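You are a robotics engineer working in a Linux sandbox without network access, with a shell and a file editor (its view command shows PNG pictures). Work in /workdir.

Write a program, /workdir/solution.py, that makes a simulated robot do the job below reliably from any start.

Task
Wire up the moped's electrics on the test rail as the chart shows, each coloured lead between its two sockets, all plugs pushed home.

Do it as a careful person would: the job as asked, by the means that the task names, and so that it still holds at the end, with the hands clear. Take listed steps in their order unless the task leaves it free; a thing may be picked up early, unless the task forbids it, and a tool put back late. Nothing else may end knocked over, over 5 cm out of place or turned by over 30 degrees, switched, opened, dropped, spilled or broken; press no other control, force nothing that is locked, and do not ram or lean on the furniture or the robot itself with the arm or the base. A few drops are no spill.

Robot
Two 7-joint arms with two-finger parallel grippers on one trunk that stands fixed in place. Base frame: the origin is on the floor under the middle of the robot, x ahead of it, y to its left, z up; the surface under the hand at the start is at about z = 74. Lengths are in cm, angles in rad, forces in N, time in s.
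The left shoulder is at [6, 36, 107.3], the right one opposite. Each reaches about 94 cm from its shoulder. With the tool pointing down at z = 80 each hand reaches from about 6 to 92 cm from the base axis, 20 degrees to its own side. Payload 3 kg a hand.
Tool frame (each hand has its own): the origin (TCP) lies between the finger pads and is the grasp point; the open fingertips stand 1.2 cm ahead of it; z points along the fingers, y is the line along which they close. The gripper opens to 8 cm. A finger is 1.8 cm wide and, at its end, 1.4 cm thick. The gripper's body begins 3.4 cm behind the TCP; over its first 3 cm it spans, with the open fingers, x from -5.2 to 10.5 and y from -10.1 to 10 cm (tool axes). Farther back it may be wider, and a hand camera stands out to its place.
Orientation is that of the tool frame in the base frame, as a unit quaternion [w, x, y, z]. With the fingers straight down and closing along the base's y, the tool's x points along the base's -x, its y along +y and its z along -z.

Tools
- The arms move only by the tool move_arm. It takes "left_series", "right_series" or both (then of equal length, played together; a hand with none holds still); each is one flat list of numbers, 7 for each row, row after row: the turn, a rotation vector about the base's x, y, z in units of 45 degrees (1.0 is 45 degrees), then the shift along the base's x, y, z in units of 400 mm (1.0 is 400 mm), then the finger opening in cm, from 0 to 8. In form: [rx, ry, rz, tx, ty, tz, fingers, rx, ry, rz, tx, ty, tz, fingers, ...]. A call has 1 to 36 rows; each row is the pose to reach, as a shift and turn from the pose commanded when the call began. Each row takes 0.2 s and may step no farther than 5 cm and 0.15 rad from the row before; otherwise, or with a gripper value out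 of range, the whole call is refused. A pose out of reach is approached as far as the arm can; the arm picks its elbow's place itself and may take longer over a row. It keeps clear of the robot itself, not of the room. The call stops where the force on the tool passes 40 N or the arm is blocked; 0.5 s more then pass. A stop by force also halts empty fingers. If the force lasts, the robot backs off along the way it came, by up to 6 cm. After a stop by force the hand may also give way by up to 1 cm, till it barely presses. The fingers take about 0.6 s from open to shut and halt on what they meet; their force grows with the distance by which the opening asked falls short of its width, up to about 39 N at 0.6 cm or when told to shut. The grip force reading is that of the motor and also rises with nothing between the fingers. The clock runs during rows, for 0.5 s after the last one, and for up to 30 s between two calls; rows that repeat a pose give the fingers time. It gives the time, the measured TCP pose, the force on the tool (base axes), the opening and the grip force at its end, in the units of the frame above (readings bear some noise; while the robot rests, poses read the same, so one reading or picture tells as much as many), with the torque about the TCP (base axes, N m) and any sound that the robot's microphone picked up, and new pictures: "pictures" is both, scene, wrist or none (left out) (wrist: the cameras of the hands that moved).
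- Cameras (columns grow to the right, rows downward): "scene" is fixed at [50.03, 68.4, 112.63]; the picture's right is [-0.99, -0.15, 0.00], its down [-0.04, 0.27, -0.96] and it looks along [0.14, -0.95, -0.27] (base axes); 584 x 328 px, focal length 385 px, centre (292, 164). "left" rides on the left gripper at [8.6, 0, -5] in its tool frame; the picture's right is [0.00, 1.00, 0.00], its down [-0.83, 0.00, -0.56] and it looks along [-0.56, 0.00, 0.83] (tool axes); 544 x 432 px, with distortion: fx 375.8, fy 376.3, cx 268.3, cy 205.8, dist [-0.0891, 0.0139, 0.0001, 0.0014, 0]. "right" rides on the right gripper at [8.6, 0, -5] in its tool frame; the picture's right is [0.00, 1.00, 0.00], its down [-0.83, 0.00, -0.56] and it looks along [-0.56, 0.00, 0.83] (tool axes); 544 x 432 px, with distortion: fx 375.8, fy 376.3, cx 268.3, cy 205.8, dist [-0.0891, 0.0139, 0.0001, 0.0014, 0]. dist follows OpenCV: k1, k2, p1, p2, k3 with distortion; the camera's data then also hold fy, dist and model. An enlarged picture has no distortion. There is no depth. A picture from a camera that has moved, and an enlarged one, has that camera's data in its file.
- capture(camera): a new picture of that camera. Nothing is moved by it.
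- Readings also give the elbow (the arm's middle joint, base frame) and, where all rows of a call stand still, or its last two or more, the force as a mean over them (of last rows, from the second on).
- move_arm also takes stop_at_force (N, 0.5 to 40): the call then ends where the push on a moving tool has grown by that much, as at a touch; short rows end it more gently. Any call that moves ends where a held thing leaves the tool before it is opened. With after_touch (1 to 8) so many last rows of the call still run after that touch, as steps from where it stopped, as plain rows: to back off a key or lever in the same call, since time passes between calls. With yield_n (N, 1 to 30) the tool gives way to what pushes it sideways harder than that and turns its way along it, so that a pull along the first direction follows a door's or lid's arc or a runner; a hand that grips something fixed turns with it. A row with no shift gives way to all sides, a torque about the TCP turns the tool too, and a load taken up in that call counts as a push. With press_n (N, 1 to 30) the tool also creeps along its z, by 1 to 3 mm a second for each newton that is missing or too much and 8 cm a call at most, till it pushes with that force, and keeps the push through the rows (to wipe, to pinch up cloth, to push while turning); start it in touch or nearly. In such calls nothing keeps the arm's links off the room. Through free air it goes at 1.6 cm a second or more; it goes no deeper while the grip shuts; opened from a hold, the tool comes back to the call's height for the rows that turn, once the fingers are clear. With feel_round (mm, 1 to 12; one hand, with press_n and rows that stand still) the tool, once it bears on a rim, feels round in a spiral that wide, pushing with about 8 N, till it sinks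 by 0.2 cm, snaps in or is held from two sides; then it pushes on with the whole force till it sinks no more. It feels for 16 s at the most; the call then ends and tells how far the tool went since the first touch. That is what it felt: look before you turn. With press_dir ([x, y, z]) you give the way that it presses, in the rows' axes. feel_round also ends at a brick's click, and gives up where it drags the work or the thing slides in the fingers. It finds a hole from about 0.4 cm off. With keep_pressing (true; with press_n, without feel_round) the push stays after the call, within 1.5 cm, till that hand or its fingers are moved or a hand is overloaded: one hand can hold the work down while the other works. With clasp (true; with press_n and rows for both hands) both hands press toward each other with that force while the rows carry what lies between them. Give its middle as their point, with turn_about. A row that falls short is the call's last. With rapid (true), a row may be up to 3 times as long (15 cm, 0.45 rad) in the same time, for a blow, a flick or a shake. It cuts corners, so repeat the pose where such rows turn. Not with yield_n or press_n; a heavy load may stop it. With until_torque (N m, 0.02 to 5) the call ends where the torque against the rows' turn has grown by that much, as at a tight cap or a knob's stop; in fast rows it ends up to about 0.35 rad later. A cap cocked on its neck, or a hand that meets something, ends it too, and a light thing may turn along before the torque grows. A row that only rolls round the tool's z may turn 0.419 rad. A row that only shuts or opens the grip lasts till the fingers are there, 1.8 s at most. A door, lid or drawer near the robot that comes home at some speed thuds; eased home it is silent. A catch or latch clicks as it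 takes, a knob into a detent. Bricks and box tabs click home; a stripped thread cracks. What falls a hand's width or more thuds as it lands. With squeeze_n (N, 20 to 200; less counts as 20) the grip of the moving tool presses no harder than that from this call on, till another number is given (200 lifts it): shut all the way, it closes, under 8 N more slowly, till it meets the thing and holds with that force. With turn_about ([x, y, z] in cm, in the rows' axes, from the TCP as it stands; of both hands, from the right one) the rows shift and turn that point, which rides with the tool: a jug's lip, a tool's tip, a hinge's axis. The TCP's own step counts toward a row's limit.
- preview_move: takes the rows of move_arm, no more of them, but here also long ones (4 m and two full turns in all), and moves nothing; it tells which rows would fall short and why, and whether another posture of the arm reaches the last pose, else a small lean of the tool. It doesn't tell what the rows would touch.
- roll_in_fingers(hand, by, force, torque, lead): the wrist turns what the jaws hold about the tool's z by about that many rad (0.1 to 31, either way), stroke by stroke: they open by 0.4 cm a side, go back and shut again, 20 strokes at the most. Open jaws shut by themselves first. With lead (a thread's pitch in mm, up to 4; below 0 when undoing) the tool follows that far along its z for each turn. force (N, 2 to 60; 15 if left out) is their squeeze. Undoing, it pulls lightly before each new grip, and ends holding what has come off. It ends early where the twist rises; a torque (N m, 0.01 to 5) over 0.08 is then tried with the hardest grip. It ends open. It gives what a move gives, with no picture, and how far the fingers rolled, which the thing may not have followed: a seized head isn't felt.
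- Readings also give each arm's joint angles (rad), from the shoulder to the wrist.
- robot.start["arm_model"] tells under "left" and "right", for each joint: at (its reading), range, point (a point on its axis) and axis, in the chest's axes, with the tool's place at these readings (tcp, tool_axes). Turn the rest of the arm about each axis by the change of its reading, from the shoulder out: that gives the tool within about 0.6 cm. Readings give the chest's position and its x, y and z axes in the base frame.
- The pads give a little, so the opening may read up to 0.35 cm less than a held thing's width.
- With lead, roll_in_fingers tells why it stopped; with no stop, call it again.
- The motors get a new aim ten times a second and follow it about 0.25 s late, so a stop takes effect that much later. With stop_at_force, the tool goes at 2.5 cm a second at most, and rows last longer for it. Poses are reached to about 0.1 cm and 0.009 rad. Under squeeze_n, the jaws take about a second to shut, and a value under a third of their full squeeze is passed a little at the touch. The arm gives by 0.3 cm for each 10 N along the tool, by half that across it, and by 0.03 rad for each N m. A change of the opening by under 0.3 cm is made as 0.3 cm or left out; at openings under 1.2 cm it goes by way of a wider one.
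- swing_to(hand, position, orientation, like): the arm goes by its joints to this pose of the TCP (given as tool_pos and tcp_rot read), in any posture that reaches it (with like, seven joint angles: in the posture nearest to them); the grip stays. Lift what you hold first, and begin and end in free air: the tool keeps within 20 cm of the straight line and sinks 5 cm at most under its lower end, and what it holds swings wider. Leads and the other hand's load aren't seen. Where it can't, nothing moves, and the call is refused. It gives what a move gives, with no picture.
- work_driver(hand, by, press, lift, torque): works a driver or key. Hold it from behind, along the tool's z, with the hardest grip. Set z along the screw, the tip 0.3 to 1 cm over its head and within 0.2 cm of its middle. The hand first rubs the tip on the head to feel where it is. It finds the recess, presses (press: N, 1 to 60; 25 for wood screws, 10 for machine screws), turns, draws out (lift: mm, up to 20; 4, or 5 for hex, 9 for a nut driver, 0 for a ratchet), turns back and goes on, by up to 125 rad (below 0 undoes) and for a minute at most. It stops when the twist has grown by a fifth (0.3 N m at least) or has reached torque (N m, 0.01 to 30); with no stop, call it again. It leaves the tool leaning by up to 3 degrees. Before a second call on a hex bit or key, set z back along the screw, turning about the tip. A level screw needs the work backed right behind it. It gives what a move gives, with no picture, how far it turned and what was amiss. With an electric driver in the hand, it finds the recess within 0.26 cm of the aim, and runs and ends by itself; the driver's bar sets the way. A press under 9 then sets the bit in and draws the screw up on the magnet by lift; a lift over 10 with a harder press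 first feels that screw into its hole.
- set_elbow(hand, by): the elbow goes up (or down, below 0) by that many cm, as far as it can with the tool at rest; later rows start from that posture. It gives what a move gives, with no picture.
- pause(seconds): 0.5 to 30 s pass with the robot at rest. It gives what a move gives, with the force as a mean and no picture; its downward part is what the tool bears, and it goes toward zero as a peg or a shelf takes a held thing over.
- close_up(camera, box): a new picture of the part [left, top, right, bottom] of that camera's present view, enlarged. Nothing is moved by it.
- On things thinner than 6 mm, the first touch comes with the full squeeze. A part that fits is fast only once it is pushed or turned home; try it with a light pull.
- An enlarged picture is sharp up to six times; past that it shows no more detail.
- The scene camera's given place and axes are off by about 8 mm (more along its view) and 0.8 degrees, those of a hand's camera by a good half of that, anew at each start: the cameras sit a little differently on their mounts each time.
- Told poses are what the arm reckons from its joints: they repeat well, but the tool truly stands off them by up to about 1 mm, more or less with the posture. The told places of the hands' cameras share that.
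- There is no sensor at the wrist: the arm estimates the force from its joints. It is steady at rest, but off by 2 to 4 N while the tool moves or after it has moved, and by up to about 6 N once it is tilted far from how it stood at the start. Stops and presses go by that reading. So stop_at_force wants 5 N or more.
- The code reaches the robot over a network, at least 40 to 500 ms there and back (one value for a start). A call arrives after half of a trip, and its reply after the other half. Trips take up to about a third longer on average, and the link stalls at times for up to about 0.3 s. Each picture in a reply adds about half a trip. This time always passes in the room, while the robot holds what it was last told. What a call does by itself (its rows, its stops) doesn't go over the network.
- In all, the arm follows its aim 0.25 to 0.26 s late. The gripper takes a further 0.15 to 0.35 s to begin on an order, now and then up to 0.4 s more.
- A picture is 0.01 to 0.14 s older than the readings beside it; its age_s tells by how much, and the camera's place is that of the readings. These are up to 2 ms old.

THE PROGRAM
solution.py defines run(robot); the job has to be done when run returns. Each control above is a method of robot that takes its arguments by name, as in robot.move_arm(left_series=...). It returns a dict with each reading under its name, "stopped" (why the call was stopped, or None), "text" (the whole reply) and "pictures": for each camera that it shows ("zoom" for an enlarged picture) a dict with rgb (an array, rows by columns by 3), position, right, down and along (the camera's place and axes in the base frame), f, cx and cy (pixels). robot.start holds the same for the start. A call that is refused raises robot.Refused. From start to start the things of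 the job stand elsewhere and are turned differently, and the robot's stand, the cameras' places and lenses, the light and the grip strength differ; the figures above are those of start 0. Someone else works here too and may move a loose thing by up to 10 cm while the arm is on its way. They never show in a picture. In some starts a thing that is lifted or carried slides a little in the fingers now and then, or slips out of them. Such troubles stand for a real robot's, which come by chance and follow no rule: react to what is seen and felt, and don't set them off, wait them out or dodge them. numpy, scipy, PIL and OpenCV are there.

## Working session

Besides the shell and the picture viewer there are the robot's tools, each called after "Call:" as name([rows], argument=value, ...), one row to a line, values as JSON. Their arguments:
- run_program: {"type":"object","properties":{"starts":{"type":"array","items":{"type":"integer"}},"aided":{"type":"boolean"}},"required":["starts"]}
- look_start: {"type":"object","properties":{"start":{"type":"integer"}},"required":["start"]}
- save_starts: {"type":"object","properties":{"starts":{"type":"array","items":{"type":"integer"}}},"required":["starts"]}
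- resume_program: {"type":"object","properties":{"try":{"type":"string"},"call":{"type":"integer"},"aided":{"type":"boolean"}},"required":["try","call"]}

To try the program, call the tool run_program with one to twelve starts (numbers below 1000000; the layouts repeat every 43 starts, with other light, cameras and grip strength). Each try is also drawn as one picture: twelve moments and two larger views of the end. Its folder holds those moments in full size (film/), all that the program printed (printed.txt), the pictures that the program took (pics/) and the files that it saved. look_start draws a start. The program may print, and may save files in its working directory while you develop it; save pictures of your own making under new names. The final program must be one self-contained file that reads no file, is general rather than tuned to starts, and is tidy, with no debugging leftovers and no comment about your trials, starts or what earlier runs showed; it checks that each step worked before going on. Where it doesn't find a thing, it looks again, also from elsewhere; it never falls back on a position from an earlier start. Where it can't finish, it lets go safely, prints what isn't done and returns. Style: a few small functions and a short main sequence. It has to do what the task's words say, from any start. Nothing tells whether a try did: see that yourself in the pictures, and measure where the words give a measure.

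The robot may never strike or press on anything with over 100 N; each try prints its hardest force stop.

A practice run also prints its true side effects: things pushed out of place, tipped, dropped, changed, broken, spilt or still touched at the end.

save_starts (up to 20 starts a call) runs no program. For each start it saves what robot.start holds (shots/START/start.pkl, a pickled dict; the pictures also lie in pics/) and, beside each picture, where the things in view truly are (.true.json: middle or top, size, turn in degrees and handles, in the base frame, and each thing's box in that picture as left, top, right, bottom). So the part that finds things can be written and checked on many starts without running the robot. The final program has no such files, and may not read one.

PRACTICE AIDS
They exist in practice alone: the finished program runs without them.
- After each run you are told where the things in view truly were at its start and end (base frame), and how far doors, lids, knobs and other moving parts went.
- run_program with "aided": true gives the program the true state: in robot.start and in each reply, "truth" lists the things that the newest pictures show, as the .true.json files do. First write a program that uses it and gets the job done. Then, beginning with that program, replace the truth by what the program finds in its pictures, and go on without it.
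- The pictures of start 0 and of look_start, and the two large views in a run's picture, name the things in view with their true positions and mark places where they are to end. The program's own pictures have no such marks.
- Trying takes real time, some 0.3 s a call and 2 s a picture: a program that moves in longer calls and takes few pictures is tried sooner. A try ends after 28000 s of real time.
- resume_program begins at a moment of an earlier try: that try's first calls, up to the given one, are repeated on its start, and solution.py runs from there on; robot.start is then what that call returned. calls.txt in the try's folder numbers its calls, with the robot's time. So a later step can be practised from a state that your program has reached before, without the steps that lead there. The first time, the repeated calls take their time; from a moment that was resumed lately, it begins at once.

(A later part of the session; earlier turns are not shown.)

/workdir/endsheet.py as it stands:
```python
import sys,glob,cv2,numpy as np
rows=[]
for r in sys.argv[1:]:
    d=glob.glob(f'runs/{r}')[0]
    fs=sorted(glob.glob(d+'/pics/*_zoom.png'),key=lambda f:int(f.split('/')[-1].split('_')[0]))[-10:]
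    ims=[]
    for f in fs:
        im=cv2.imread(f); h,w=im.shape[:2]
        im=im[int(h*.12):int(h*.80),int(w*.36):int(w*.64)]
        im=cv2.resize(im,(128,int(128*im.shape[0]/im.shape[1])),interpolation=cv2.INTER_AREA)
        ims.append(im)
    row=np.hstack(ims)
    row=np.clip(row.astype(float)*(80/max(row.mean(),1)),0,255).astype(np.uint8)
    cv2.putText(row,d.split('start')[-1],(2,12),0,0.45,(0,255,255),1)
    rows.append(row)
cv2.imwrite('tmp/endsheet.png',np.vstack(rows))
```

Call:
run_program(starts=[1023,1024,1025,1026,1027,1028,1029,1030,1031,1032])

```text
start 1023: the program ran to its end; ended at 722 s after 445 calls; force stops 1, the hardest at 40 N; side effects: none; picture: runs/031_start1023/film.png
truly, at the start (base frame, cm): blue lead middle [55.4, 27.7, 74.3]; blue plug middle [66.0, 24.4, 74.6], turned -120.0 degrees; blue plug middle [63.6, 20.2, 74.6], turned -120.0 degrees; yellow lead middle [54.5, -11.5, 74.3]; yellow plug middle [65.1, -8.5, 74.6], turned -87.0 degrees; yellow plug middle [65.3, -13.3, 74.6], turned -87.0 degrees; green lead middle [60.9, 17.5, 74.3]; green plug middle [72.2, 18.0, 74.6], turned -107.0 degrees; green plug middle [70.9, 13.4, 74.6], turned -106.0 degrees; white lead middle [61.9, -17.8, 74.3]; white plug middle [71.7, -12.1, 74.6], turned -84.0 degrees; white plug middle [72.2, -16.9, 74.6], turned -84.0 degrees; red lead middle [54.4, 1.6, 74.3]; red plug middle [64.7, 5.5, 74.6], turned -82.0 degrees; red plug middle [65.4, 0.8, 74.6], turned -82.0 degrees; new bush middle [60.5, 48.0, 75.2], turned -90.0 degrees
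truly, at the end (base frame, cm): blue lead middle [62.9, 20.5, 76.1]; blue plug middle [73.4, 23.4, 78.0], turned -90.0 degrees; blue plug middle [73.4, 18.2, 78.0], turned -90.0 degrees; yellow lead middle [63.0, 7.9, 76.1]; yellow plug middle [73.4, 13.0, 78.0], turned -90.0 degrees; yellow plug middle [73.4, 2.6, 78.0], turned -90.0 degrees; green lead middle [63.1, 1.9, 76.0]; green plug middle [73.4, 7.8, 78.0], turned -90.0 degrees; green plug middle [73.4, -2.6, 78.0], turned -90.0 degrees; white lead middle [63.5, -15.0, 76.0]; white plug middle [73.4, -7.8, 78.0], turned -90.0 degrees; white plug middle [73.4, -18.2, 78.0], turned -90.0 degrees; red lead middle [63.1, -18.9, 76.1]; red plug middle [73.4, -13.0, 78.0], turned -90.0 degrees; red plug middle [73.4, -23.4, 78.0], turned -90.0 degrees; new bush middle [54.5, 48.0, 75.2], turned -90.0 degrees
All ten plugs are home.

start 1024: the program ran to its end; ended at 848 s after 498 calls; force stops 0; side effects: none; picture: runs/031_start1024/film.png
truly, at the start (base frame, cm): blue lead middle [50.8, 23.4, 74.3]; blue plug middle [61.1, 27.4, 74.6], turned -82.0 degrees; blue plug middle [61.8, 22.6, 74.6], turned -82.0 degrees; yellow lead middle [54.6, -5.7, 74.3]; yellow plug middle [65.2, -2.8, 74.6], turned -87.0 degrees; yellow plug middle [65.5, -7.6, 74.6], turned -87.0 degrees; green lead middle [59.3, 14.7, 74.4]; green plug middle [70.7, 16.8, 74.6], turned -88.0 degrees; green plug middle [69.4, 13.3, 74.6], turned -84.0 degrees; white lead middle [58.8, -14.8, 74.3]; white plug middle [69.7, -12.9, 74.6], turned -93.0 degrees; white plug middle [69.5, -17.7, 74.6], turned -93.0 degrees; red lead middle [56.5, 9.0, 74.4]; red plug middle [67.2, 6.5, 74.6], turned -110.0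 degrees; red plug middle [65.3, 2.6, 74.6], turned -116.0 degrees; wiring chart middle [92.5, 10.7, 95.8], turned -88.0 degrees
truly, at the end (base frame, cm): blue lead middle [62.9, 26.1, 76.1]; blue plug middle [73.4, 28.4, 78.0], turned -90.0 degrees; blue plug middle [73.4, 23.2, 78.0], turned -90.0 degrees; yellow lead middle [63.1, 13.5, 76.4]; yellow plug middle [73.4, 7.6, 78.0], turned 90.0 degrees; yellow plug middle [73.4, 18.0, 78.0], turned 90.0 degrees; green lead middle [63.1, 7.2, 76.1]; green plug middle [73.4, 12.8, 78.0], turned -90.0 degrees; green plug middle [73.4, 2.4, 78.0], turned -90.0 degrees; white lead middle [63.0, -7.9, 76.0]; white plug middle [73.4, -2.8, 78.0], turned -90.0 degrees; white plug middle [73.5, -13.2, 78.0], turned -90.0 degrees; red lead middle [63.1, -13.4, 76.1]; red plug middle [73.4, -8.0, 78.0], turned -90.0 degrees; red plug middle [73.5, -18.4, 78.0], turned -90.0 degrees; new bush middle [54.5, 53.0, 75.2], turned -90.0 degrees
All ten plugs are home.

start 1025: the program ran to its end; ended at 721 s after 481 calls; force stops 0; side effects: none; picture: runs/031_start1025/film.png
truly, at the start (base frame, cm): blue lead middle [52.2, 19.0, 74.3]; blue plug middle [62.6, 22.9, 74.6], turned -82.0 degrees; blue plug middle [63.2, 18.1, 74.6], turned -82.0 degrees; yellow lead middle [61.4, -14.7, 74.3]; yellow plug middle [69.0, -6.3, 74.6], turned -57.0 degrees; yellow plug middle [71.5, -10.7, 74.6], turned -53.0 degrees; green lead middle [58.7, 12.5, 74.3]; green plug middle [69.6, 14.5, 74.6], turned -93.0 degrees; green plug middle [69.4, 9.7, 74.6], turned -93.0 degrees; white lead middle [58.8, -16.5, 74.5]; white plug middle [70.6, -16.3, 74.7], turned -101.0 degrees; white plug middle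 [67.8, -22.3, 74.6], turned -104.0 degrees; red lead middle [59.9, 2.4, 74.3]; red plug middle [71.0, 2.8, 74.6], turned -101.0 degrees; red plug middle [70.1, -1.9, 74.6], turned -101.0 degrees; new bush middle [60.5, 48.0, 75.2], turned -90.0 degrees
truly, at the end (base frame, cm): blue lead middle [63.0, 21.8, 76.1]; blue plug middle [73.4, 23.4, 78.0], turned -90.0 degrees; blue plug middle [73.4, 18.2, 78.0], turned -90.0 degrees; yellow lead middle [63.0, 7.9, 76.1]; yellow plug middle [73.4, 13.0, 78.0], turned -90.0 degrees; yellow plug middle [73.4, 2.6, 78.0], turned -90.0 degrees; green lead middle [63.0, 2.6, 76.1]; green plug middle [73.4, 7.8, 78.0], turned -90.0 degrees; green plug middle [73.4, -2.6, 78.0], turned -90.0 degrees; white lead middle [63.1, -12.3, 76.0]; white plug middle [73.4, -7.8, 78.0], turned -90.0 degrees; white plug middle [73.4, -18.2, 78.0], turned -90.0 degrees; red lead middle [63.1, -18.7, 76.1]; red plug middle [73.4, -13.0, 78.0], turned -90.0 degrees; red plug middle [73.4, -23.4, 78.0], turned -90.0 degrees; new bush middle [54.5, 48.0, 75.2], turned -90.0 degrees
All ten plugs are home.

start 1026: the program ran to its end; ended at 697 s after 458 calls; force stops 0; side effects: none; picture: runs/031_start1026/film.png
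truly, at the start (base frame, cm): blue lead middle [51.1, 25.6, 74.3]; blue plug middle [61.9, 28.0, 74.6], turned -90.0 degrees; blue plug middle [61.9, 23.2, 74.6], turned -90.0 degrees; yellow lead middle [61.1, -8.7, 74.3]; yellow plug middle [70.3, -2.6, 74.6], turned -69.0 degrees; yellow plug middle [72.0, -7.1, 74.6], turned -69.0 degrees; green lead middle [59.1, 19.9, 74.3]; green plug middle [70.1, 21.6, 74.6], turned -94.0 degrees; green plug middle [69.8, 16.8, 74.6], turned -93.0 degrees; white lead middle [57.3, -19.2, 74.3]; white plug middle [65.1, -11.3, 74.6], turned -57.0 degrees; white plug middle [67.7, -15.4, 74.6], turned -57.0 degrees; red lead middle [58.7, 7.7, 74.3]; red plug middle [69.7, 7.2, 74.6], turned -105.0 degrees; red plug middle [68.5, 2.6, 74.6], turned -105.0 degrees
truly, at the end (base frame, cm): blue lead middle [62.9, 26.2, 76.1]; blue plug middle [73.4, 28.4, 78.0], turned -90.0 degrees; blue plug middle [73.4, 23.2, 78.0], turned -90.0 degrees; yellow lead middle [63.1, 12.3, 76.0]; yellow plug middle [73.4, 18.0, 78.0], turned -90.0 degrees; yellow plug middle [73.4, 7.6, 78.0], turned -90.0 degrees; green lead middle [63.0, 7.7, 76.1]; green plug middle [73.4, 12.8, 78.0], turned -90.0 degrees; green plug middle [73.4, 2.4, 78.0], turned -90.0 degrees; white lead middle [63.0, -7.9, 76.1]; white plug middle [73.4, -2.8, 78.0], turned -90.0 degrees; white plug middle [73.4, -13.2, 78.0], turned -90.0 degrees; red lead middle [63.1, -13.5, 76.1]; red plug middle [73.5, -8.0, 78.0], turned -90.0 degrees; red plug middle [73.4, -18.4, 78.0], turned -90.0 degrees; new bush middle [54.5, 53.0, 75.2], turned -90.0 degrees
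All ten plugs are home.

start 1027: the program ran to its end; ended at 809 s after 531 calls; force stops 0; side effects: none; picture: runs/031_start1027/film.png
truly, at the start (base frame, cm): blue lead middle [54.8, 24.3, 74.3]; blue plug middle [65.8, 23.1, 74.6], turned -108.0 degrees; blue plug middle [64.3, 18.6, 74.6], turned -108.0 degrees; yellow lead middle [60.7, -9.8, 74.5]; yellow plug middle [71.5, -6.9, 74.6], turned -87.0 degrees; yellow plug middle [71.4, -11.8, 74.6], turned -88.0 degrees; green lead middle [55.9, 15.4, 74.3]; green plug middle [66.1, 11.1, 74.6], turned -126.0 degrees; green plug middle [63.3, 7.2, 74.6], turned -126.0 degrees; white lead middle [52.3, -19.1, 74.3]; white plug middle [63.2, -16.8, 74.6], turned -91.0 degrees; white plug middle [63.1, -21.6, 74.6], turned -91.0 degrees; red lead middle [59.2, -5.4, 74.3]; red plug middle [67.6, 1.7, 74.6], turned -62.0 degrees; red plug middle [69.2, -1.2, 74.6], turned -55.0 degrees
truly, at the end (base frame, cm): blue lead middle [62.9, 20.5, 76.1]; blue plug middle [73.4, 23.4, 78.0], turned -90.0 degrees; blue plug middle [73.4, 18.2, 78.0], turned -90.0 degrees; yellow lead middle [64.1, 9.2, 76.5]; yellow plug middle [73.4, 13.0, 78.0], turned 90.0 degrees; yellow plug middle [73.4, 2.6, 78.0], turned 90.0 degrees; green lead middle [63.0, 2.5, 76.1]; green plug middle [73.4, 7.8, 78.0], turned -90.0 degrees; green plug middle [73.4, -2.6, 78.0], turned -90.0 degrees; white lead middle [63.0, -12.8, 76.0]; white plug middle [73.5, -7.8, 78.0], turned -90.0 degrees; white plug middle [73.4, -18.2, 78.0], turned -90.0 degrees; red lead middle [63.1, -18.8, 76.1]; red plug middle [73.4, -13.0, 78.0], turned -90.0 degrees; red plug middle [73.4, -23.4, 78.0], turned -90.0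 degrees; new bush middle [54.5, 48.0, 75.2], turned -90.0 degrees
Setback: the fingers came down on something
Setback: the fingers came down on something
Setback: the fingers came down on something
All ten plugs are home.

start 1028: the program ran to its end; ended at 828 s after 463 calls; force stops 0; side effects: none; picture: runs/031_start1028/film.png
truly, at the start (base frame, cm): blue lead middle [57.9, 26.4, 74.3]; blue plug middle [67.8, 21.5, 74.6], turned -129.0 degrees; blue plug middle [64.8, 17.8, 74.6], turned -129.0 degrees; yellow lead middle [58.5, -9.4, 74.3]; yellow plug middle [69.5, -8.5, 74.6], turned -98.0 degrees; yellow plug middle [68.8, -13.3, 74.6], turned -98.0 degrees; green lead middle [60.8, 14.3, 74.3]; green plug middle [71.9, 16.7, 74.6], turned -103.0 degrees; green plug middle [70.9, 12.1, 74.6], turned -103.0 degrees; white lead middle [49.5, -14.8, 74.3]; white plug middle [60.1, -17.8, 74.6], turned -118.0 degrees; white plug middle [57.9, -22.0, 74.6], turned -118.0 degrees; red lead middle [57.8, 3.3, 74.3]; red plug middle [68.8, 3.7, 74.6], turned -101.0 degrees; red plug middle [67.9, -1.1, 74.6], turned -101.0 degrees
truly, at the end (base frame, cm): blue lead middle [63.0, 21.9, 76.0]; blue plug middle [73.4, 23.4, 78.0], turned -90.0 degrees; blue plug middle [73.4, 18.2, 78.0], turned -90.0 degrees; yellow lead middle [63.1, 8.4, 76.0]; yellow plug middle [73.4, 13.0, 78.0], turned -90.0 degrees; yellow plug middle [73.4, 2.6, 78.0], turned -90.0 degrees; green lead middle [63.5, 0.8, 76.0]; green plug middle [73.4, 7.8, 78.0], turned -90.0 degrees; green plug middle [73.4, -2.6, 78.0], turned -90.0 degrees; white lead middle [63.0, -12.8, 76.0]; white plug middle [73.4, -7.8, 78.0], turned -90.0 degrees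; white plug middle [73.4, -18.2, 78.0], turned -90.0 degrees; red lead middle [63.0, -18.3, 76.1]; red plug middle [73.4, -13.0, 78.0], turned -90.0 degrees; red plug middle [73.4, -23.4, 78.0], turned -90.0 degrees; new bush middle [54.5, 48.0, 75.2], turned -90.0 degrees
Setback: the green plug sits badly in the fingers
All ten plugs are home.

start 1029: the program ran to its end; ended at 761 s after 457 calls; force stops 0; side effects: none; picture: runs/031_start1029/film.png
truly, at the start (base frame, cm): blue lead middle [52.6, 19.9, 74.3]; blue plug middle [63.5, 21.9, 74.6], turned -90.0 degrees; blue plug middle [63.4, 17.1, 74.6], turned -92.0 degrees; yellow lead middle [58.3, -11.0, 74.3]; yellow plug middle [69.0, -8.3, 74.6], turned -89.0 degrees; yellow plug middle [69.1, -13.1, 74.6], turned -89.0 degrees; green lead middle [55.7, 12.4, 74.3]; green plug middle [66.8, 11.1, 74.6], turned -110.0 degrees; green plug middle [64.9, 6.6, 74.6], turned -111.0 degrees; white lead middle [60.6, -25.6, 74.3]; white plug middle [71.5, -24.4, 74.6], turned -96.0 degrees; white plug middle [71.0, -29.2, 74.6], turned -96.0 degrees; red lead middle [60.0, -2.6, 74.3]; red plug middle [70.3, 1.3, 74.6], turned -82.0 degrees; red plug middle [71.0, -3.4, 74.6], turned -82.0 degrees; new bush middle [54.5, 48.0, 75.2], turned -90.0 degrees
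truly, at the end (base frame, cm): blue lead middle [63.0, 21.7, 76.1]; blue plug middle [73.4, 23.4, 78.0], turned -90.0 degrees; blue plug middle [73.4, 18.2, 78.0], turned -90.0 degrees; yellow lead middle [63.0, 8.0, 76.1]; yellow plug middle [73.4, 13.0, 78.0], turned -90.0 degrees; yellow plug middle [73.4, 2.6, 78.0], turned -90.0 degrees; green lead middle [63.0, 2.7, 76.1]; green plug middle [73.4, 7.8, 78.0], turned -90.0 degrees; green plug middle [73.4, -2.6, 78.0], turned -90.0 degrees; white lead middle [63.1, -12.2, 76.0]; white plug middle [73.4, -7.8, 78.0], turned -90.0 degrees; white plug middle [73.4, -18.2, 78.0], turned -90.0 degrees; red lead middle [63.1, -18.9, 76.1]; red plug middle [73.5, -13.0, 78.0], turned -90.0 degrees; red plug middle [73.5, -23.4, 78.0], turned -90.0 degrees; new bush middle [54.5, 48.0, 75.2], turned -90.0 degrees
All ten plugs are home.

start 1030: the program ran to its end; ended at 898 s after 479 calls; force stops 0; side effects: none; picture: runs/031_start1030/film.png
truly, at the start (base frame, cm): blue lead middle [60.8, 31.4, 74.3]; blue plug middle [71.6, 28.8, 74.6], turned -116.0 degrees; blue plug middle [69.5, 24.5, 74.6], turned -116.0 degrees; yellow lead middle [56.2, -0.3, 74.3]; yellow plug middle [66.2, -4.9, 74.6], turned -127.0 degrees; yellow plug middle [63.3, -8.7, 74.6], turned -127.0 degrees; green lead middle [55.4, 10.5, 74.3]; green plug middle [64.8, 16.4, 74.6], turned -71.0 degrees; green plug middle [66.3, 11.9, 74.7], turned -73.0 degrees; white lead middle [57.5, -16.7, 74.3]; white plug middle [68.4, -18.0, 74.6], turned -109.0 degrees; white plug middle [66.9, -22.5, 74.6], turned -109.0 degrees; red lead middle [57.5, 7.9, 74.4]; red plug middle [68.7, 6.9, 74.6], turned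 -106.0 degrees; red plug middle [66.9, 2.4, 74.6], turned -104.0 degrees; wiring chart middle [92.9, -1.0, 95.8], turned -91.0 degrees
truly, at the end (base frame, cm): blue lead middle [63.0, 24.8, 76.1]; blue plug middle [73.4, 28.4, 78.0], turned -90.0 degrees; blue plug middle [73.4, 23.2, 78.0], turned -90.0 degrees; yellow lead middle [63.1, 13.6, 76.0]; yellow plug middle [73.4, 18.0, 78.0], turned -90.0 degrees; yellow plug middle [73.4, 7.6, 78.0], turned -90.0 degrees; green lead middle [63.2, 8.3, 76.0]; green plug middle [73.4, 12.8, 78.0], turned -91.0 degrees; green plug middle [73.4, 2.4, 78.0], turned -90.0 degrees; white lead middle [63.0, -7.6, 76.1]; white plug middle [73.4, -2.8, 78.0], turned -90.0 degrees; white plug middle [73.4, -13.2, 78.0], turned -90.0 degrees; red lead middle [63.2, -12.7, 75.9]; red plug middle [73.4, -8.0, 78.0], turned -90.0 degrees; red plug middle [73.4, -18.4, 78.0], turned -90.0 degrees; new bush middle [54.5, 53.0, 75.2], turned -90.0 degrees
All ten plugs are home.

start 1031: the program ran to its end; ended at 707 s after 430 calls; force stops 1, the hardest at 40 N; side effects: none; picture: runs/031_start1031/film.png
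truly, at the start (base frame, cm): blue lead middle [50.3, 8.7, 74.3]; blue plug middle [61.1, 10.9, 74.6], turned -91.0 degrees; blue plug middle [61.0, 6.1, 74.6], turned -91.0 degrees; yellow lead middle [62.4, -9.8, 74.3]; yellow plug middle [73.2, -11.0, 74.6], turned -108.0 degrees; yellow plug middle [71.9, -15.6, 74.6], turned -110.0 degrees; green lead middle [64.6, 4.2, 74.5]; green plug middle [76.3, 6.8, 74.6], turned -84.0 degrees; green plug middle [74.4, 1.6, 74.6], turned -84.0 degrees; white lead middle [65.1, -26.3, 74.3]; white plug middle [75.6, -22.7, 74.6], turned -84.0 degrees; white plug middle [76.1, -27.5, 74.6], turned -84.0 degrees; red lead middle [61.8, -2.0, 74.3]; red plug middle [73.4, -1.4, 74.6], turned -91.0 degrees; red plug middle [71.4, -5.5, 74.6], turned -97.0 degrees; new bush middle [59.5, 43.0, 75.2], turned -90.0 degrees
truly, at the end (base frame, cm): blue lead middle [68.0, 16.5, 76.0]; blue plug middle [78.4, 18.4, 78.0], turned -90.0 degrees; blue plug middle [78.4, 13.2, 78.0], turned -90.0 degrees; yellow lead middle [68.1, 3.6, 76.0]; yellow plug middle [78.4, 8.0, 78.0], turned -90.0 degrees; yellow plug middle [78.4, -2.4, 78.0], turned -90.0 degrees; green lead middle [68.0, -2.3, 76.0]; green plug middle [78.4, 2.8, 78.0], turned -90.0 degrees; green plug middle [78.4, -7.6, 78.0], turned -90.0 degrees; white lead middle [68.0, -18.1, 76.1]; white plug middle [78.4, -12.8, 78.0], turned -90.0 degrees; white plug middle [78.4, -23.2, 78.0], turned -90.0 degrees; red lead middle [68.0, -23.4, 76.2]; red plug middle [78.4, -18.0, 78.0], turned -90.0 degrees; red plug middle [78.4, -28.4, 78.0], turned -90.0 degrees; new bush middle [59.5, 43.0, 75.2], turned -90.0 degrees
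All ten plugs are home.

start 1032: the program ran to its end; ended at 710 s after 408 calls; force stops 0; side effects: none; picture: runs/031_start1032/film.png
truly, at the start (base frame, cm): blue lead middle [56.9, 13.1, 74.3]; blue plug middle [67.7, 15.2, 74.6], turned -92.0 degrees; blue plug middle [67.6, 10.4, 74.6], turned -92.0 degrees; yellow lead middle [54.3, -22.6, 74.3]; yellow plug middle [65.1, -20.4, 74.6], turned -91.0 degrees; yellow plug middle [65.0, -25.2, 74.6], turned -91.0 degrees; green lead middle [55.8, 6.0, 74.3]; green plug middle [66.8, 5.3, 74.6], turned -106.0 degrees; green plug middle [65.5, 0.7, 74.6], turned -106.0 degrees; white lead middle [57.7, -36.1, 74.3]; white plug middle [66.2, -29.1, 74.6], turned -63.0 degrees; white plug middle [68.4, -33.4, 74.6], turned -63.0 degrees; red lead middle [54.5, -7.1, 74.3]; red plug middle [65.5, -6.9, 74.6], turned -101.0 degrees; red plug middle [64.5, -11.6, 74.6], turned -101.0 degrees
truly, at the end (base frame, cm): blue lead middle [62.9, 10.5, 76.1]; blue plug middle [73.4, 13.4, 78.0], turned -90.0 degrees; blue plug middle [73.4, 8.2, 78.0], turned -90.0 degrees; yellow lead middle [63.0, -2.0, 76.1]; yellow plug middle [73.4, 3.0, 78.0], turned -90.0 degrees; yellow plug middle [73.4, -7.4, 78.0], turned -90.0 degrees; green lead middle [63.0, -7.3, 76.1]; green plug middle [73.4, -2.2, 78.0], turned -90.0 degrees; green plug middle [73.5, -12.6, 78.0], turned -90.0 degrees; white lead middle [63.0, -22.9, 76.0]; white plug middle [73.5, -17.8, 78.0], turned -90.0 degrees; white plug middle [73.5, -28.2, 78.0], turned -90.0 degrees; red lead middle [63.1, -28.6, 76.1]; red plug middle [73.5, -23.0, 78.0], turned -90.0 degrees; red plug middle [73.5, -33.4, 78.0],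 turned -90.0 degrees; new bush middle [54.5, 44.0, 75.2], turned -90.0 degrees
All ten plugs are home.
```

```bash
cd /workdir && python3 endsheet.py 031_start1024 031_start1027
```

```text
(no output)
```

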